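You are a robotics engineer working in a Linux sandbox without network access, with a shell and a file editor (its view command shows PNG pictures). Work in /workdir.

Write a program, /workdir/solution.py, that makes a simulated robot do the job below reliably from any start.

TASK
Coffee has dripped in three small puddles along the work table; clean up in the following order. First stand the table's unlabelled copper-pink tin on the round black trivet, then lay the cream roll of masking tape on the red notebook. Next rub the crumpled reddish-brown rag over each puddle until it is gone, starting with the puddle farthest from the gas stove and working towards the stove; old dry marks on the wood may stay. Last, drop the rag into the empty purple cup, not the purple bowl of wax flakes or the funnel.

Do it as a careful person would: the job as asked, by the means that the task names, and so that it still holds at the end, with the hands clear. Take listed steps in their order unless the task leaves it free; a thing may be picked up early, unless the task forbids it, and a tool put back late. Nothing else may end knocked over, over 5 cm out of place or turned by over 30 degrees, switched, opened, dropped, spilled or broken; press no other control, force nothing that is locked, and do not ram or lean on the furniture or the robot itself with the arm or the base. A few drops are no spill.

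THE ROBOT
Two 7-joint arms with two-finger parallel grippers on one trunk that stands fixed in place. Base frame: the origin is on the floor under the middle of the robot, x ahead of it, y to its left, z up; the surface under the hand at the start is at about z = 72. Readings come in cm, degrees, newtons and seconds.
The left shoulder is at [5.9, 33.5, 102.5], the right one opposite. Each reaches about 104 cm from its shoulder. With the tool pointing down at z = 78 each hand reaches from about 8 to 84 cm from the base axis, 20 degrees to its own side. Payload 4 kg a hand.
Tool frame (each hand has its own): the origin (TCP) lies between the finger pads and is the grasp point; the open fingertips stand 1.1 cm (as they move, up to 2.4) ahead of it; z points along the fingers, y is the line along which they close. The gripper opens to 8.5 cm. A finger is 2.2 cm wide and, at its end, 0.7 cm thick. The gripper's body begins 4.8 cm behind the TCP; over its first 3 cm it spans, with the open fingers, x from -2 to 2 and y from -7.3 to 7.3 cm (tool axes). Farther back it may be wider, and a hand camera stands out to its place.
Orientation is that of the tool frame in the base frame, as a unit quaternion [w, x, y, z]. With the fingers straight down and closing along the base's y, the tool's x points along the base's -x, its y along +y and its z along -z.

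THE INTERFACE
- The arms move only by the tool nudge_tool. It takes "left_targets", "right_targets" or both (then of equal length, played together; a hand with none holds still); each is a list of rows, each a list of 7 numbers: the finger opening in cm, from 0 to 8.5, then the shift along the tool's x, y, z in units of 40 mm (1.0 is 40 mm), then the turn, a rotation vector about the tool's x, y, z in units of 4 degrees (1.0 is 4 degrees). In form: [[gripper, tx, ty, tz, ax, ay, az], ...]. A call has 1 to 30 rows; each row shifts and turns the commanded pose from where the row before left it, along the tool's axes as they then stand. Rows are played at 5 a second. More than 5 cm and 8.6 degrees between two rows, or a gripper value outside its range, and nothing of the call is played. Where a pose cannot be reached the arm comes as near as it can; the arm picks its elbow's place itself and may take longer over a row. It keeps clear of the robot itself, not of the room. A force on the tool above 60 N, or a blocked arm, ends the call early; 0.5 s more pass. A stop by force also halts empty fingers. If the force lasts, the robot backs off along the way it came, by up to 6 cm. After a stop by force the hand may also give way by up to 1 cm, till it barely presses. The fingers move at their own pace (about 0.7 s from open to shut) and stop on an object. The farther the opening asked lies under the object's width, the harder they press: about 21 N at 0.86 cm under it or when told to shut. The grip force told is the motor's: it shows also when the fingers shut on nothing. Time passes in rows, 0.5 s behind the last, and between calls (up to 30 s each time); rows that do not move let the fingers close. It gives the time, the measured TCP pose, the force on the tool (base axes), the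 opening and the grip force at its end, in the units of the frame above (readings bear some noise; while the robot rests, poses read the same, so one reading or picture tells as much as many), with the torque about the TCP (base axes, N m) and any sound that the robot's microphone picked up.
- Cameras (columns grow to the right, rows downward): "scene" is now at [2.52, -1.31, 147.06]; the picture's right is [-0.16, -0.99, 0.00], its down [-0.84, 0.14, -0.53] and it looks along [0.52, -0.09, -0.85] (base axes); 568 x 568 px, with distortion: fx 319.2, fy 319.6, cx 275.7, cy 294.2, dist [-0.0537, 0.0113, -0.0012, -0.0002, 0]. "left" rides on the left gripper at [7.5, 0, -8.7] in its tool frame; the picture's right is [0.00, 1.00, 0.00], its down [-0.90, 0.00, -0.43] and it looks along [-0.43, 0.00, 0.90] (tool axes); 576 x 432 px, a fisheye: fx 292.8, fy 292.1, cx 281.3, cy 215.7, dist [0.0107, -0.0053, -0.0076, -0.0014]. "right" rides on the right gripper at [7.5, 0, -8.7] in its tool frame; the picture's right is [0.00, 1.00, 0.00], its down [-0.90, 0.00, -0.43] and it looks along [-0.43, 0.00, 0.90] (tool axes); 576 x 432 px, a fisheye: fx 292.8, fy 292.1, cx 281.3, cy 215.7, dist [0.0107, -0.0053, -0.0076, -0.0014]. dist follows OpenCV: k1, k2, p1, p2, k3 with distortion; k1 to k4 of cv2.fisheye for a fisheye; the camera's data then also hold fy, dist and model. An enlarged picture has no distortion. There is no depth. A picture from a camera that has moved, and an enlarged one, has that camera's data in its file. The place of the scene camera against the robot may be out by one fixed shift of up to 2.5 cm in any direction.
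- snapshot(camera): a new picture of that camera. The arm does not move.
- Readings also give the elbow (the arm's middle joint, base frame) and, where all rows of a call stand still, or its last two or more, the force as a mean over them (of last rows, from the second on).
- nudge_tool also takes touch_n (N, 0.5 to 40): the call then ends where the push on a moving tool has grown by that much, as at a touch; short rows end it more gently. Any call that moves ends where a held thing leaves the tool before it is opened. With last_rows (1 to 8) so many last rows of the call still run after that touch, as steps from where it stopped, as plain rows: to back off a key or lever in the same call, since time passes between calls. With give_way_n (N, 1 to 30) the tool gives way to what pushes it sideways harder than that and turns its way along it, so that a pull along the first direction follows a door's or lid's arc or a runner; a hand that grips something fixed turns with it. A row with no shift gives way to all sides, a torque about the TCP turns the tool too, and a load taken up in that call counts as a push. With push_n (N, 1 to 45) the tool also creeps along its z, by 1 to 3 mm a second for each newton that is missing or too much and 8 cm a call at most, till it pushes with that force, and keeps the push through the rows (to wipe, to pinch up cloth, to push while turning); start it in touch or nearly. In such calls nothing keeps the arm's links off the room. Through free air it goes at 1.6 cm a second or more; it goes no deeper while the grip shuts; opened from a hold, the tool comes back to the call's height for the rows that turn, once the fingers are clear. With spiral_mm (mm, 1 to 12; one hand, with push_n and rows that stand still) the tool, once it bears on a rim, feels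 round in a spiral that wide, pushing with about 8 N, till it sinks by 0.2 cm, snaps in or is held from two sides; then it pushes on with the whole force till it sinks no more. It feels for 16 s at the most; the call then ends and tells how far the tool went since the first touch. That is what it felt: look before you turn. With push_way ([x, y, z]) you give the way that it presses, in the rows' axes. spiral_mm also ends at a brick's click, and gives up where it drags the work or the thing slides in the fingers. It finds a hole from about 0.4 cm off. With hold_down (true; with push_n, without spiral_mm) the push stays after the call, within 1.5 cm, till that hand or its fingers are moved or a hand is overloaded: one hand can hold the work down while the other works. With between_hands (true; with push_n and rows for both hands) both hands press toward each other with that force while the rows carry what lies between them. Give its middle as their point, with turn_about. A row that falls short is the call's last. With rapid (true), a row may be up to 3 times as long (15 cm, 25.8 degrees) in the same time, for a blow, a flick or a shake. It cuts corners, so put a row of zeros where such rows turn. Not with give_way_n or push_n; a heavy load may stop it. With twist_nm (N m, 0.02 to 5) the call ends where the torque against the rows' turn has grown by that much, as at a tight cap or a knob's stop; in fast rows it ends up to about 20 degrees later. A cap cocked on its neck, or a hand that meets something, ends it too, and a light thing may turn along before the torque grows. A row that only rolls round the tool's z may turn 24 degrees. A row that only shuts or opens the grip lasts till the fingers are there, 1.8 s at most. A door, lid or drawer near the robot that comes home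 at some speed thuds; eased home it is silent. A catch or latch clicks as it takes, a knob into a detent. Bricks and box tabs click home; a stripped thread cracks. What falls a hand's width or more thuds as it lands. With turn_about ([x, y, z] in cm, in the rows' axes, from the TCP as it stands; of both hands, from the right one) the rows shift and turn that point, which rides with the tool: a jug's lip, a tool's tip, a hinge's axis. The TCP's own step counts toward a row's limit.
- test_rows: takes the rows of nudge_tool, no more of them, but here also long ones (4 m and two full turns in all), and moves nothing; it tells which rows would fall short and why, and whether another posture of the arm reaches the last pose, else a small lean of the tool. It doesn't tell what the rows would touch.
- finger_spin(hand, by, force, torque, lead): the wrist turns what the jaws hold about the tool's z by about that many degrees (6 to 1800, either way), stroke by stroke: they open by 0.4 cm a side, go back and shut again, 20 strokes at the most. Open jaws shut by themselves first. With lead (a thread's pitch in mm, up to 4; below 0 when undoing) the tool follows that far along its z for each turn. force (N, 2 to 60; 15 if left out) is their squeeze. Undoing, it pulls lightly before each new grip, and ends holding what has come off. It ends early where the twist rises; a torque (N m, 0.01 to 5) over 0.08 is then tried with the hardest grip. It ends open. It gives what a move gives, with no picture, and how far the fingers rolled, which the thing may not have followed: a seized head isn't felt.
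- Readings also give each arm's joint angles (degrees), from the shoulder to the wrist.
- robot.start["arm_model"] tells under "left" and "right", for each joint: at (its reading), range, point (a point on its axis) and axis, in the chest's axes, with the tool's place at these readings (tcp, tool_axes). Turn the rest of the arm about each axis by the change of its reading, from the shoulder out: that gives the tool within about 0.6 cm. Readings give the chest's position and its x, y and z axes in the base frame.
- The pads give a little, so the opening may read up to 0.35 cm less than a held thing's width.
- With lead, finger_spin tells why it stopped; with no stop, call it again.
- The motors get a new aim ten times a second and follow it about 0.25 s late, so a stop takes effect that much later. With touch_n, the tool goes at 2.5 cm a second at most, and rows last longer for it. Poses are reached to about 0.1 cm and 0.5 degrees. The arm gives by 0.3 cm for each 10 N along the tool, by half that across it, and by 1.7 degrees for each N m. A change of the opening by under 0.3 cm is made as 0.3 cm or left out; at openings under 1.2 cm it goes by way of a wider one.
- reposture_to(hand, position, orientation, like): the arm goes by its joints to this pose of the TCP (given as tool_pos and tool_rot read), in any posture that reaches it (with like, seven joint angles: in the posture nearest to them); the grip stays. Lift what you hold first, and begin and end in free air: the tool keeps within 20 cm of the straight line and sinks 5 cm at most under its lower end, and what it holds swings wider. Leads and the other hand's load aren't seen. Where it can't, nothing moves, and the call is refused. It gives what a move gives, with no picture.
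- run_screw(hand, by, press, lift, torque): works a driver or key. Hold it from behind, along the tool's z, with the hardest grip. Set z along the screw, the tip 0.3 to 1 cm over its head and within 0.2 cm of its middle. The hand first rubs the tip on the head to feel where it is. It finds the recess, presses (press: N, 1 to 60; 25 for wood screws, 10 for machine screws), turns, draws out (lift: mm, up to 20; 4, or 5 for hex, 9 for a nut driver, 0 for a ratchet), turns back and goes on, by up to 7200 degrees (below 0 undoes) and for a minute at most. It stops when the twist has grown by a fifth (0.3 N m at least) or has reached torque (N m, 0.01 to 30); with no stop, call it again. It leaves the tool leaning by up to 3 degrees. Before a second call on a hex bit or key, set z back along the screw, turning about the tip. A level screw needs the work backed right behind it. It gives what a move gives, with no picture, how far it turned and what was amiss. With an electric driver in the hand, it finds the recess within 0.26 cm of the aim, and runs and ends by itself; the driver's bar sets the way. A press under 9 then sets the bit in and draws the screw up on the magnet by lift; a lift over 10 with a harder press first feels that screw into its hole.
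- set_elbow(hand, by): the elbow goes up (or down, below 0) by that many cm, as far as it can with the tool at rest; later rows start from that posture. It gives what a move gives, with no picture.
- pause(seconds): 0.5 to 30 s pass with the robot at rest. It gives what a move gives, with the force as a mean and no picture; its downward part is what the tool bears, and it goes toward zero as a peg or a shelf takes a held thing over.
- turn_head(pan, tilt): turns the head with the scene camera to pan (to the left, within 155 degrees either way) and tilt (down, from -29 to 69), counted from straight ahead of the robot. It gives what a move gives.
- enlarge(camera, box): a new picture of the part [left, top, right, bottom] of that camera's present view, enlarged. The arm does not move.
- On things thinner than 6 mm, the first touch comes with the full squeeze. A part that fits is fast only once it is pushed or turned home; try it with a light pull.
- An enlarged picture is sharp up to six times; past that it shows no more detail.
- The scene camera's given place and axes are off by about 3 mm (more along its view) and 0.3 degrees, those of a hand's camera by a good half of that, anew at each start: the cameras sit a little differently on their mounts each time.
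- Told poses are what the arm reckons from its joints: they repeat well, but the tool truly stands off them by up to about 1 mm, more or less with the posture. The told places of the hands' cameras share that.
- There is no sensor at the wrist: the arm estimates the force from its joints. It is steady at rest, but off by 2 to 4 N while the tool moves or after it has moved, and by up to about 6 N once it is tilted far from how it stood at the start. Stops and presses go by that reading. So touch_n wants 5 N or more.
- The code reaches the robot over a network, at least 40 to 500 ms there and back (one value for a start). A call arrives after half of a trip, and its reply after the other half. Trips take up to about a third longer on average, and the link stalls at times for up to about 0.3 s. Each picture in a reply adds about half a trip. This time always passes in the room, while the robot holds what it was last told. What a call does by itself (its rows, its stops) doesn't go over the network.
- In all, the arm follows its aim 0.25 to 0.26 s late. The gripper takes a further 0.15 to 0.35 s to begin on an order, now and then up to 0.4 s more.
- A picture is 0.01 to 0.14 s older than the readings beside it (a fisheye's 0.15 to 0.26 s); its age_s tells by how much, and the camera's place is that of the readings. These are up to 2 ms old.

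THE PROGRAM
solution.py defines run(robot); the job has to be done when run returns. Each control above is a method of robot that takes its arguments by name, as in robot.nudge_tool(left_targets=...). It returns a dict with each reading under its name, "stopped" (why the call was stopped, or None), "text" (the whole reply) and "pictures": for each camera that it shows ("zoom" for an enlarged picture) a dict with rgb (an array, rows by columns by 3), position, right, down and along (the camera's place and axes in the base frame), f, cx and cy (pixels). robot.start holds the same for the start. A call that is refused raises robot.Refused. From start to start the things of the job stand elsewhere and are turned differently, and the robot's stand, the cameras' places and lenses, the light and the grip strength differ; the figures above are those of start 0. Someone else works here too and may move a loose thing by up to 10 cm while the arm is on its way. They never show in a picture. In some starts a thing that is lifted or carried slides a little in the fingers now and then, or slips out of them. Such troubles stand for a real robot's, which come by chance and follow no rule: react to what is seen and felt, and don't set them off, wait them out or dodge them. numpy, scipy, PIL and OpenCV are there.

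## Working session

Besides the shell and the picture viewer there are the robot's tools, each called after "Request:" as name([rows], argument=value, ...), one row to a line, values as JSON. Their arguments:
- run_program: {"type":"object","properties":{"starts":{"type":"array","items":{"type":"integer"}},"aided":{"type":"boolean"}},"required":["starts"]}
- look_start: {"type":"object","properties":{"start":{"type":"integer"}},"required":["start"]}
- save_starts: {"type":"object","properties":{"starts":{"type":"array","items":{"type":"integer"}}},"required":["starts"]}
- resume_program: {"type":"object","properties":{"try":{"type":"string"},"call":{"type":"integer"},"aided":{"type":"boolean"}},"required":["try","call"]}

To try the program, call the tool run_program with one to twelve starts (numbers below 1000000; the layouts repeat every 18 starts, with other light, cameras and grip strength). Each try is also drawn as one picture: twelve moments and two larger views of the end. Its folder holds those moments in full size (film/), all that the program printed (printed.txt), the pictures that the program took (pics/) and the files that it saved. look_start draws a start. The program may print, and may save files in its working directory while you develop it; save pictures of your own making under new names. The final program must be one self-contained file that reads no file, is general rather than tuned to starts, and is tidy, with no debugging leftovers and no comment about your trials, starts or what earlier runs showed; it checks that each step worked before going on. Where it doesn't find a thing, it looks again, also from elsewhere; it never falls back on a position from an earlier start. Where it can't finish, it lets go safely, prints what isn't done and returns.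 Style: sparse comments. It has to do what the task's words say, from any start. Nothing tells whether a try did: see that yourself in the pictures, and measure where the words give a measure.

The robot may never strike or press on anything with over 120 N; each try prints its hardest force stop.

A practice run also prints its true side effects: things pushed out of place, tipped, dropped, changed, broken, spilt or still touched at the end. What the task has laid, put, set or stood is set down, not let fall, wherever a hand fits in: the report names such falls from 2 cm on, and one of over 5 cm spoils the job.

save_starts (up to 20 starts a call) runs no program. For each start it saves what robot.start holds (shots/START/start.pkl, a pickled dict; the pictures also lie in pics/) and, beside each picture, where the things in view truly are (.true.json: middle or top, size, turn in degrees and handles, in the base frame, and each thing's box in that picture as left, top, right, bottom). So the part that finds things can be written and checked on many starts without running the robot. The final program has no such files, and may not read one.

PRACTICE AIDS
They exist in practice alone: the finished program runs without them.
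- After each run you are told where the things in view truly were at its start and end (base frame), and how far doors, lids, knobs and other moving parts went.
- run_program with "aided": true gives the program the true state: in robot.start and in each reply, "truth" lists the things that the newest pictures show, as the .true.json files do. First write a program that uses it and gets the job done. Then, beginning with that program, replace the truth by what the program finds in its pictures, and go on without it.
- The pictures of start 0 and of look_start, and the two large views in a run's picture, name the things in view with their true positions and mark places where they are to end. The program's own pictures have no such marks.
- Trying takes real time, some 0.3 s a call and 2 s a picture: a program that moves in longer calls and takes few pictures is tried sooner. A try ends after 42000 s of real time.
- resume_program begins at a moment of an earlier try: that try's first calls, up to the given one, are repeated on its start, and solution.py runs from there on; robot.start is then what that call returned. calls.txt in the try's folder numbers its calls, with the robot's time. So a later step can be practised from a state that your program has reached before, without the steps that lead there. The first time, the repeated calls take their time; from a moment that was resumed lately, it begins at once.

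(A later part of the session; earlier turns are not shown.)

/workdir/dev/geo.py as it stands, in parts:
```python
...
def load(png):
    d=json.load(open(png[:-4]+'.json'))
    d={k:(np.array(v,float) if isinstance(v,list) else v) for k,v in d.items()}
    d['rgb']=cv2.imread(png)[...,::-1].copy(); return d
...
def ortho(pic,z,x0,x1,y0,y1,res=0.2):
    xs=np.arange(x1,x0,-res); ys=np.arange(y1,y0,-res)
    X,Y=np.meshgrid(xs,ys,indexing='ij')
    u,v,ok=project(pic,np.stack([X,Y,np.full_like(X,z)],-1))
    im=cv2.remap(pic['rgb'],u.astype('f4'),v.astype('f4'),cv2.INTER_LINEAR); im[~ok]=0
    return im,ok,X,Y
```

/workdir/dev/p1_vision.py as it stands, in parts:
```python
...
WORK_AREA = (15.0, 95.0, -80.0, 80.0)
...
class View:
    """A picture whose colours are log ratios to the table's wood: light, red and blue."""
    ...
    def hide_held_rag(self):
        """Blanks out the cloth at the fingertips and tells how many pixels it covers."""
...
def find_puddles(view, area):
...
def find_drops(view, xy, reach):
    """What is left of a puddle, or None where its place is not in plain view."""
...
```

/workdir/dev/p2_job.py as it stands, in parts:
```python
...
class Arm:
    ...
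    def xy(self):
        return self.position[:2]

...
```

Request:
run_program(starts=[25], aided=true)

```text
start 25: the program ran to its end; ended at 88 s after 30 calls; force stops 0; side effects: none; picture: runs/013_start25/film.png
truly, at the start (base frame, cm): empty tin middle [38.0, -8.0, 74.7], turned -90.0 degrees; trivet top [39.8, -33.2, 73.8], turned -154.0 degrees; masking tape roll middle [38.0, 15.0, 72.9], turned -90.0 degrees; notebook middle [68.8, -4.0, 72.3], turned -76.0 degrees; rag middle [55.0, 10.1, 72.8], its own corners [[50.5, 13.7, 72.5], [51.6, 6.7, 72.0], [59.0, 6.6, 72.5], [59.1, 13.4, 72.6]], 62% lying open; plastic cup middle [54.2, 32.0, 74.8], turned -136.0 degrees; tin lid middle [38.0, -8.0, 76.9], turned -90.0 degrees; crumpled tissue middle [65.5, 32.4, 72.9], its own corners [[62.8, 36.0, 72.6], [63.4, 29.7, 72.0], [68.2, 29.4, 72.0], [67.6, 34.9, 72.1]], 61% lying open; trivet middle [39.8, -33.2, 72.9], turned -154.0 degrees; lighter middle [74.4, 36.8, 72.6], turned -60.0 degrees; spoon middle [64.0, -18.5, 72.9], turned 6.0 degrees; fresh tissue middle [62.9, -30.0, 72.1], its own corners [[58.1, -24.5, 72.1], [57.0, -34.4, 72.0], [67.3, -35.5, 72.0], [68.2, -25.6, 72.0]], 100% lying open
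truly, at the end (base frame, cm): empty tin middle [38.0, -8.0, 74.7], turned -90.0 degrees; trivet top [39.8, -33.2, 73.8], turned -154.0 degrees; masking tape roll middle [38.0, 15.0, 72.9], turned -90.0 degrees; notebook middle [68.8, -4.0, 72.3], turned -76.0 degrees; rag middle [55.0, 10.1, 72.8], its own corners [[50.5, 13.7, 72.5], [51.6, 6.7, 72.0], [59.0, 6.6, 72.5], [59.1, 13.4, 72.6]], 62% lying open; plastic cup middle [54.2, 32.0, 74.8], turned -136.0 degrees; trivet middle [39.8, -33.2, 72.9], turned -154.0 degrees; strip of masking tape middle [41.9, 16.3, 72.9], turned 108.0 degrees; crumpled tissue middle [65.5, 32.4, 72.9], its own corners [[62.8, 36.0, 72.6], [63.4, 29.7, 72.0], [68.2, 29.4, 72.0], [67.6, 34.9, 72.1]], 61% lying open; fresh tissue middle [62.9, -30.0, 72.1], its own corners [[58.1, -24.5, 72.1], [57.0, -34.4, 72.0], [67.3, -35.5, 72.0], [68.2, -25.6, 72.0]], 100% lying open; tape label middle [53.0, -65.2, 72.2], turned -99.0 degrees; tin lid middle [38.0, -8.0, 76.9], turned -90.0 degrees; tape label middle [56.2, -65.2, 72.3], turned -86.0 degrees; tape label middle [59.4, -65.2, 72.2], turned -79.0 degrees; lighter middle [74.4, 36.8, 72.6], turned -60.0 degrees; tongs middle [71.5, -57.5, 73.5], turned 4.0 degrees
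truly, parts that move: notebook cover turns from 0 (shut) to 178 (open) degrees: -0 at the start, -0 to -0 on the way, -0 at the end
home left [44, 36, 102] 0 [-53, 27, -72, 96, 26, 76, 156] [16, 48, 140]
home right [44, -40, 102] 0 [-59, 51, -102, 95, 49, 95, 137] [21, -61, 129]
L [33, 20, 88] 0 [-21, 26, -61, 125, 33, 45, 117] [22, 40, 140]
L [25, 30, 88] 0 [-54, 21, -76, 137, 25, 46, 138] [13, 45, 141]
L [25, 0, 88] 0 [23, 33, -52, 111, 33, 52, 86] [27, 24, 138]
L [40, -20, 88] 0 [40, 58, -44, 54, 37, 78, 103] [33, 10, 124]
L [72, -12, 88] 0 [33, 69, -33, 27, 49, 71, 127] [39, 11, 117]
L [70, 45, 88] 0 [-25, 61, -45, 47, 39, 81, 173] [38, 49, 122]
L [45, 58, 88] 0 [-69, 49, -66, 96, 48, 68, 170] [16, 62, 130]
L [35, 50, 88] 0 [-79, 38, -72, 119, 45, 56, 161] [9, 58, 135]
L [35, 30, 88] -20 [-48, 34, -75, 126, 42, 53, 146] [20, 51, 137]
L [35, 30, 88] 45 [-39, 23, -57, 126, 28, 44, 97] [17, 43, 141]
L [35, 30, 88] 90 [-30, 18, -44, 127, 19, 41, 62] [16, 40, 142]
L [35, 30, 88] 120 [-24, 16, -36, 127, 15, 40, 37] [16, 38, 142]
L [50, 0, 88] 120 [20, 44, -30, 77, 23, 64, 6] [33, 23, 132]
L [50, -15, 88] 90 [36, 59, -33, 47, 29, 79, 29] [35, 12, 124]
L [50, 40, 88] 90 [-35, 36, -41, 100, 28, 54, 73] [25, 48, 136]
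L [50, 40, 88] 0 [-47, 46, -64, 99, 45, 64, 148] [25, 55, 131]
L [50, 40, 88] -20 [-48, 48, -68, 99, 49, 67, 165] [26, 56, 130]
L [40, -10, 88] -20 [23, 54, -58, 77, 46, 73, 116] [37, 20, 127]
L [44, 8, 88] 0 [-1, 44, -59, 98, 42, 62, 108] [35, 34, 133]
home left [44, 36, 102] 0 [-55, 30, -77, 96, 30, 77, 152] [16, 50, 139]
R [33, -3, 86] 0 [4, 50, -72, 108, 54, 65, 80] [38, -31, 129]
R [25, 5, 86] 0 [22, 50, -70, 104, 53, 65, 68] [36, -21, 129]
R [45, 8, 86] 0 [17, 62, -67, 74, 55, 78, 97] [41, -22, 122]
R [22, -40, 86] 0 [-73, 55, -97, 138, 50, 75, 121] [14, -66, 126]
R [25, -62, 86] 0 [-104, 72, -100, 118, 68, 90, 163] [-5, -71, 116]
R [55, -60, 86] 0 [-60, 73, -88, 76, 73, 92, 164] [24, -68, 115]
R [40, -8, 86] 0 [-7, 61, -83, 105, 63, 77, 86] [42, -38, 123]
home right [44, -40, 102] 0 [-59, 51, -102, 95, 49, 95, 137] [21, -61, 129]
```

```bash
cd /workdir; cat > dev/moves.py <<'E'
import json,sys,numpy as np
N={"empty tin":"tin","trivet":"trivet","masking tape roll":"tape","notebook":"book","rag":"rag","plastic cup":"cup"}
for d in sys.argv[1:]:
    tr={}
    for l in open(d+"/log.jsonl"):
        r=json.loads(l)
        for t in r["truth"] or []:
            if t["name"] in N:
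                c=t.get("centre",t.get("top"))
                if t["name"]=="empty tin" and c[0]>65: continue
                L=tr.setdefault(N[t["name"]],[])
                if not L or np.hypot(L[-1][1][0]-c[0],L[-1][1][1]-c[1])>0.9: L.append((r["n"],c))
    print(d[5:],"; ".join(k+" "+" ".join(f"#{n}({c[0]:.0f},{c[1]:.0f})" for n,c in (v[:2] if k=="rag" else v)) for k,v in tr.items()))
E
python3 dev/moves.py runs/009_* runs/010_* runs/011_*; ls runs/011_start19/pics; grep -h "left the tool\|slid" runs/0*/detail.txt | head
```

```text
009_start10 tin #5(38,-13) #11(35,-36); trivet #5(35,-36); tape #5(36,10) #32(69,-9); book #5(69,-9); rag #5(55,5) #65(54,-15); cup #5(59,14)
010_start11 tin #4(33,-13) #12(28,-39); trivet #4(28,-40); tape #4(33,10) #32(64,-9); book #4(64,-9); rag #4(50,5) #59(48,-15); cup #4(54,38)
010_start13 tin #5(33,-8) #11(32,-31); trivet #5(32,-31); tape #5(33,17) #31(64,-4); book #5(64,-4); rag #5(50,10) #58(48,-10); cup #5(46,50)
010_start14 tin #4(43,-13) #10(47,-44); trivet #4(47,-45); tape #4(43,11) #30(74,-9); book #4(74,-9); rag #4(60,5) #57(58,-15); cup #4(67,40)
010_start5 tin #4(43,-3) #10(43,-25); trivet #4(43,-25); tape #4(43,20) #30(74,1); book #4(74,1); rag #4(60,15) #57(58,-5); cup #4(58,31)
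011_start18 tin #5(38,-3) #11(34,-41); trivet #5(34,-41); tape #5(38,20) #31(64,1) #33(69,0); book #5(69,1); rag #5(55,15) #61(53,-5); cup #5(54,31)
011_start19 tin #4(33,-3) #10(32,-24); trivet #4(32,-24); tape #4(33,20) #30(64,1); book #4(64,1); rag #4(50,15) #60(44,-6); cup #4(49,37)
011_start20 tin #5(38,-8) #11(44,-49); trivet #5(44,-49); tape #5(38,16) #31(69,-4); book #5(69,-4); rag #5(55,10) #58(54,-10); cup #5(54,22)
011_start21 tin #5(33,-13) #11(32,-39); trivet #5(32,-39); tape #5(33,10) #31(64,-9); book #5(64,-9); rag #5(50,5) #59(48,-15); cup #5(49,34)
011_start22 tin #5(38,-13) #13(40,-36); trivet #5(40,-36); tape #5(38,10) #33(69,-9); book #5(69,-9); rag #5(55,5) #61(54,-14); cup #5(57,40)
011_start24 tin #5(38,-13) #13(40,-38); trivet #5(40,-40); tape #5(38,10) #33(69,-9); book #5(69,-9); rag #5(55,5) #61(53,-15); cup #5(54,29)
011_start25 tin #5(38,-8) #11(40,-33); trivet #5(40,-33); tape #5(38,15) #31(48,0) #35(49,0) #39(51,-0) #47(52,-0) #53(53,-0); book #5(69,-4); rag #5(55,10); cup #5(54,32)
011_start26 tin #5(38,-13) #11(45,-46) #18(45,-47); trivet #5(45,-47); tape #5(39,11) #31(69,-9); book #5(69,-9); rag #5(55,5) #59(53,-15); cup #5(51,40)
011_start27 tin #5(33,-13) #11(40,-44); trivet #5(40,-44); tape #5(33,10) #31(64,-9); book #5(64,-9); rag #5(50,5) #59(48,-14); cup #5(50,21)
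011_start30 tin #5(38,-8) #11(40,-47); trivet #5(40,-47); tape #5(38,15) #31(69,-4); book #5(69,-4); rag #5(55,10) #59(54,-10); cup #5(61,44)
011_start33 tin #5(38,-8) #11(40,-31); trivet #5(40,-32); tape #5(38,15) #31(69,-4); book #5(69,-4); rag #5(55,10) #59(53,-10); cup #5(53,41)
011_start34 tin #5(38,-13) #11(36,-52); trivet #5(36,-53); tape #5(38,10) #31(69,-9); book #5(69,-9); rag #5(55,5) #59(53,-15); cup #5(55,36)
000_left.json
000_left.png
000_right.json
000_right.png
000_scene.json
000_scene.png
005_right.json
005_right.png
013_right.json
013_right.png
021_right.json
021_right.png
027_left.json
027_left.png
038_left.json
038_left.png
046_left.json
046_left.png
050_left.json
050_left.png
054_left.json
054_left.png
063_left.json
063_left.png
075_left.json
075_left.png
087_left.json
087_left.png
100_left.json
100_left.png
107_left.json
107_left.png
116_left.json
116_left.png
127_left.json
127_left.png
137_left.json
137_left.png
147_left.json
147_left.png
156_left.json
156_left.png
165_left.json
165_left.png
168_left.json
168_left.png
170_left.json
170_left.png
171_left.json
171_left.png
179_left.json
179_left.png
```

```bash
cd /workdir; cat dev/geo.py | head -60; cat dev/mont.py; ls runs/011_start19/film; python3 -c "
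import json;print(json.load(open('runs/011_start19/pics/063_left.json')))"
```

```text
import numpy as np, cv2, json
def load(png):
    d=json.load(open(png[:-4]+'.json'))
    d={k:(np.array(v,float) if isinstance(v,list) else v) for k,v in d.items()}
    d['rgb']=cv2.imread(png)[...,::-1].copy(); return d
def project(pic,P):
    d=np.asarray(P,float)-pic['position']
    x,y,z=d@pic['right'],d@pic['down'],d@pic['along']
    k=pic.get('dist'); 
    if pic.get('model')=='fisheye':
        r=np.hypot(x,y)+1e-9; t=np.arctan2(r,z); t2=t*t
        s=t*(1+t2*(k[0]+t2*(k[1]+t2*(k[2]+t2*k[3]))))/r
        u,v,ok=x*s,y*s,t<1.05
    else:
        ok=z>1e-3; z=np.where(ok,z,1); u,v=x/z,y/z
        if k is not None:
            r2=u*u+v*v; ok=ok&(r2<3); g=1+r2*(k[0]+r2*(k[1]+r2*k[4]))
            u,v=u*g+2*k[2]*u*v+k[3]*(r2+2*u*u),v*g+k[2]*(r2+2*v*v)+2*k[3]*u*v
    u=pic['cx']+pic['f']*u; v=pic['cy']+pic.get('fy',pic['f'])*v
    h,w=pic['rgb'].shape[:2]
    return u,v,ok&(u>=0)&(v>=0)&(u<=w-1)&(v<=h-1)
def ortho(pic,z,x0,x1,y0,y1,res=0.2):
    xs=np.arange(x1,x0,-res); ys=np.arange(y1,y0,-res)
    X,Y=np.meshgrid(xs,ys,indexing='ij')
    u,v,ok=project(pic,np.stack([X,Y,np.full_like(X,z)],-1))
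    im=cv2.remap(pic['rgb'],u.astype('f4'),v.astype('f4'),cv2.INTER_LINEAR); im[~ok]=0
    return im,ok,X,Y
import sys,cv2,numpy as np
def mont(files,out,cols=3,size=(576,432)):
    ims=[]
    for f in files:
        i=cv2.imread(f) if isinstance(f,str) else f
        s=min(size[0]/i.shape[1],size[1]/i.shape[0]); i=cv2.resize(i,None,fx=s,fy=s,interpolation=cv2.INTER_AREA)
        c=np.zeros((size[1],size[0],3),np.uint8); c[:i.shape[0],:i.shape[1]]=i[:size[1],:size[0]]
        if isinstance(f,str): cv2.putText(c,f.split('/')[-1][:-4],(5,18),0,.55,(0,255,255),2)
        ims.append(c)
    while len(ims)%cols: ims.append(np.zeros_like(ims[0]))
    cv2.imwrite(out,np.vstack([np.hstack(ims[k:k+cols]) for k in range(0,len(ims),cols)]))
if __name__=='__main__':
    mont(sys.argv[2:],'/workdir/dev/m.png',int(sys.argv[1]))
00_0s.png
01_18s.png
02_34s.png
03_47s.png
04_62s.png
05_81s.png
06_99s.png
07_120s.png
08_142s.png
09_161s.png
10_193s.png
11_230s.png
{'position': [42.22, 14.78, 93.77], 'right': [-0.0001, 1.0, 0.0027], 'down': [0.9035, -0.001, 0.4286], 'along': [0.4286, 0.0025, -0.9035], 'f': 292.8, 'cx': 281.3, 'cy': 215.7, 'fy': 292.1, 'dist': [0.0107, -0.0053, -0.0076, -0.0014], 'model': 'fisheye', 'age_s': 0.222}
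```

```bash
cd /workdir; cat > dev/pud.py <<'E'
# before / after plan views of the three puddle places: python3 dev/pud.py runs/...
import sys,glob,re,numpy as np,cv2
sys.path.insert(0,'/workdir/dev'); from geo import *
exec(open('/workdir/dev/p1_vision.py').read())
rows=[]
for d in sys.argv[1:]:
    fs=sorted(glob.glob(d+'/pics/*_left.png')); pics=[load(f) for f in fs]
    for k,p in enumerate(pics):
        if k and p['position'][2]>103:
            hs=find_puddles(View(p),WORK_AREA)
            if len(hs)>=3: break
    hs=sorted(hs,key=lambda h:h.xy[1])[:3]; row=[]
    for h in hs:
        a=(h.xy[0]-6,h.xy[0]+6,h.xy[1]-6,h.xy[1]+6)
        row.append(ortho(p,72,*a,0.1)[0][:120,:120])
        best=None
        for q in pics[k+1:]:
            if abs(q['position'][1]-h.xy[1])<8.5 and abs(q['position'][0]-h.xy[0])<8.5 and q['position'][2]<100:
                v=View(q); v.hide_held_rag()
                if find_drops(v,h.xy,h.size+2) is not None: best=q
        row.append(ortho(best,72,*a,0.1)[0][:120,:120] if best is not None else np.zeros((120,120,3),np.uint8))
    r=np.hstack(row)[...,::-1].copy(); cv2.putText(r,d.split('start')[-1],(2,14),0,.5,(255,255,255),2); rows.append(r)
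if len(rows)%2: rows.append(np.zeros_like(rows[0]))
n=len(rows)//2
cv2.imwrite('/workdir/dev/m.png',np.hstack([np.vstack(rows[:n]),np.zeros((120*n,12,3),np.uint8),np.vstack(rows[n:])]))
E
python3 dev/pud.py runs/010_* $(ls -d runs/011_* | grep -v start25)
```

```text
(no output)
```

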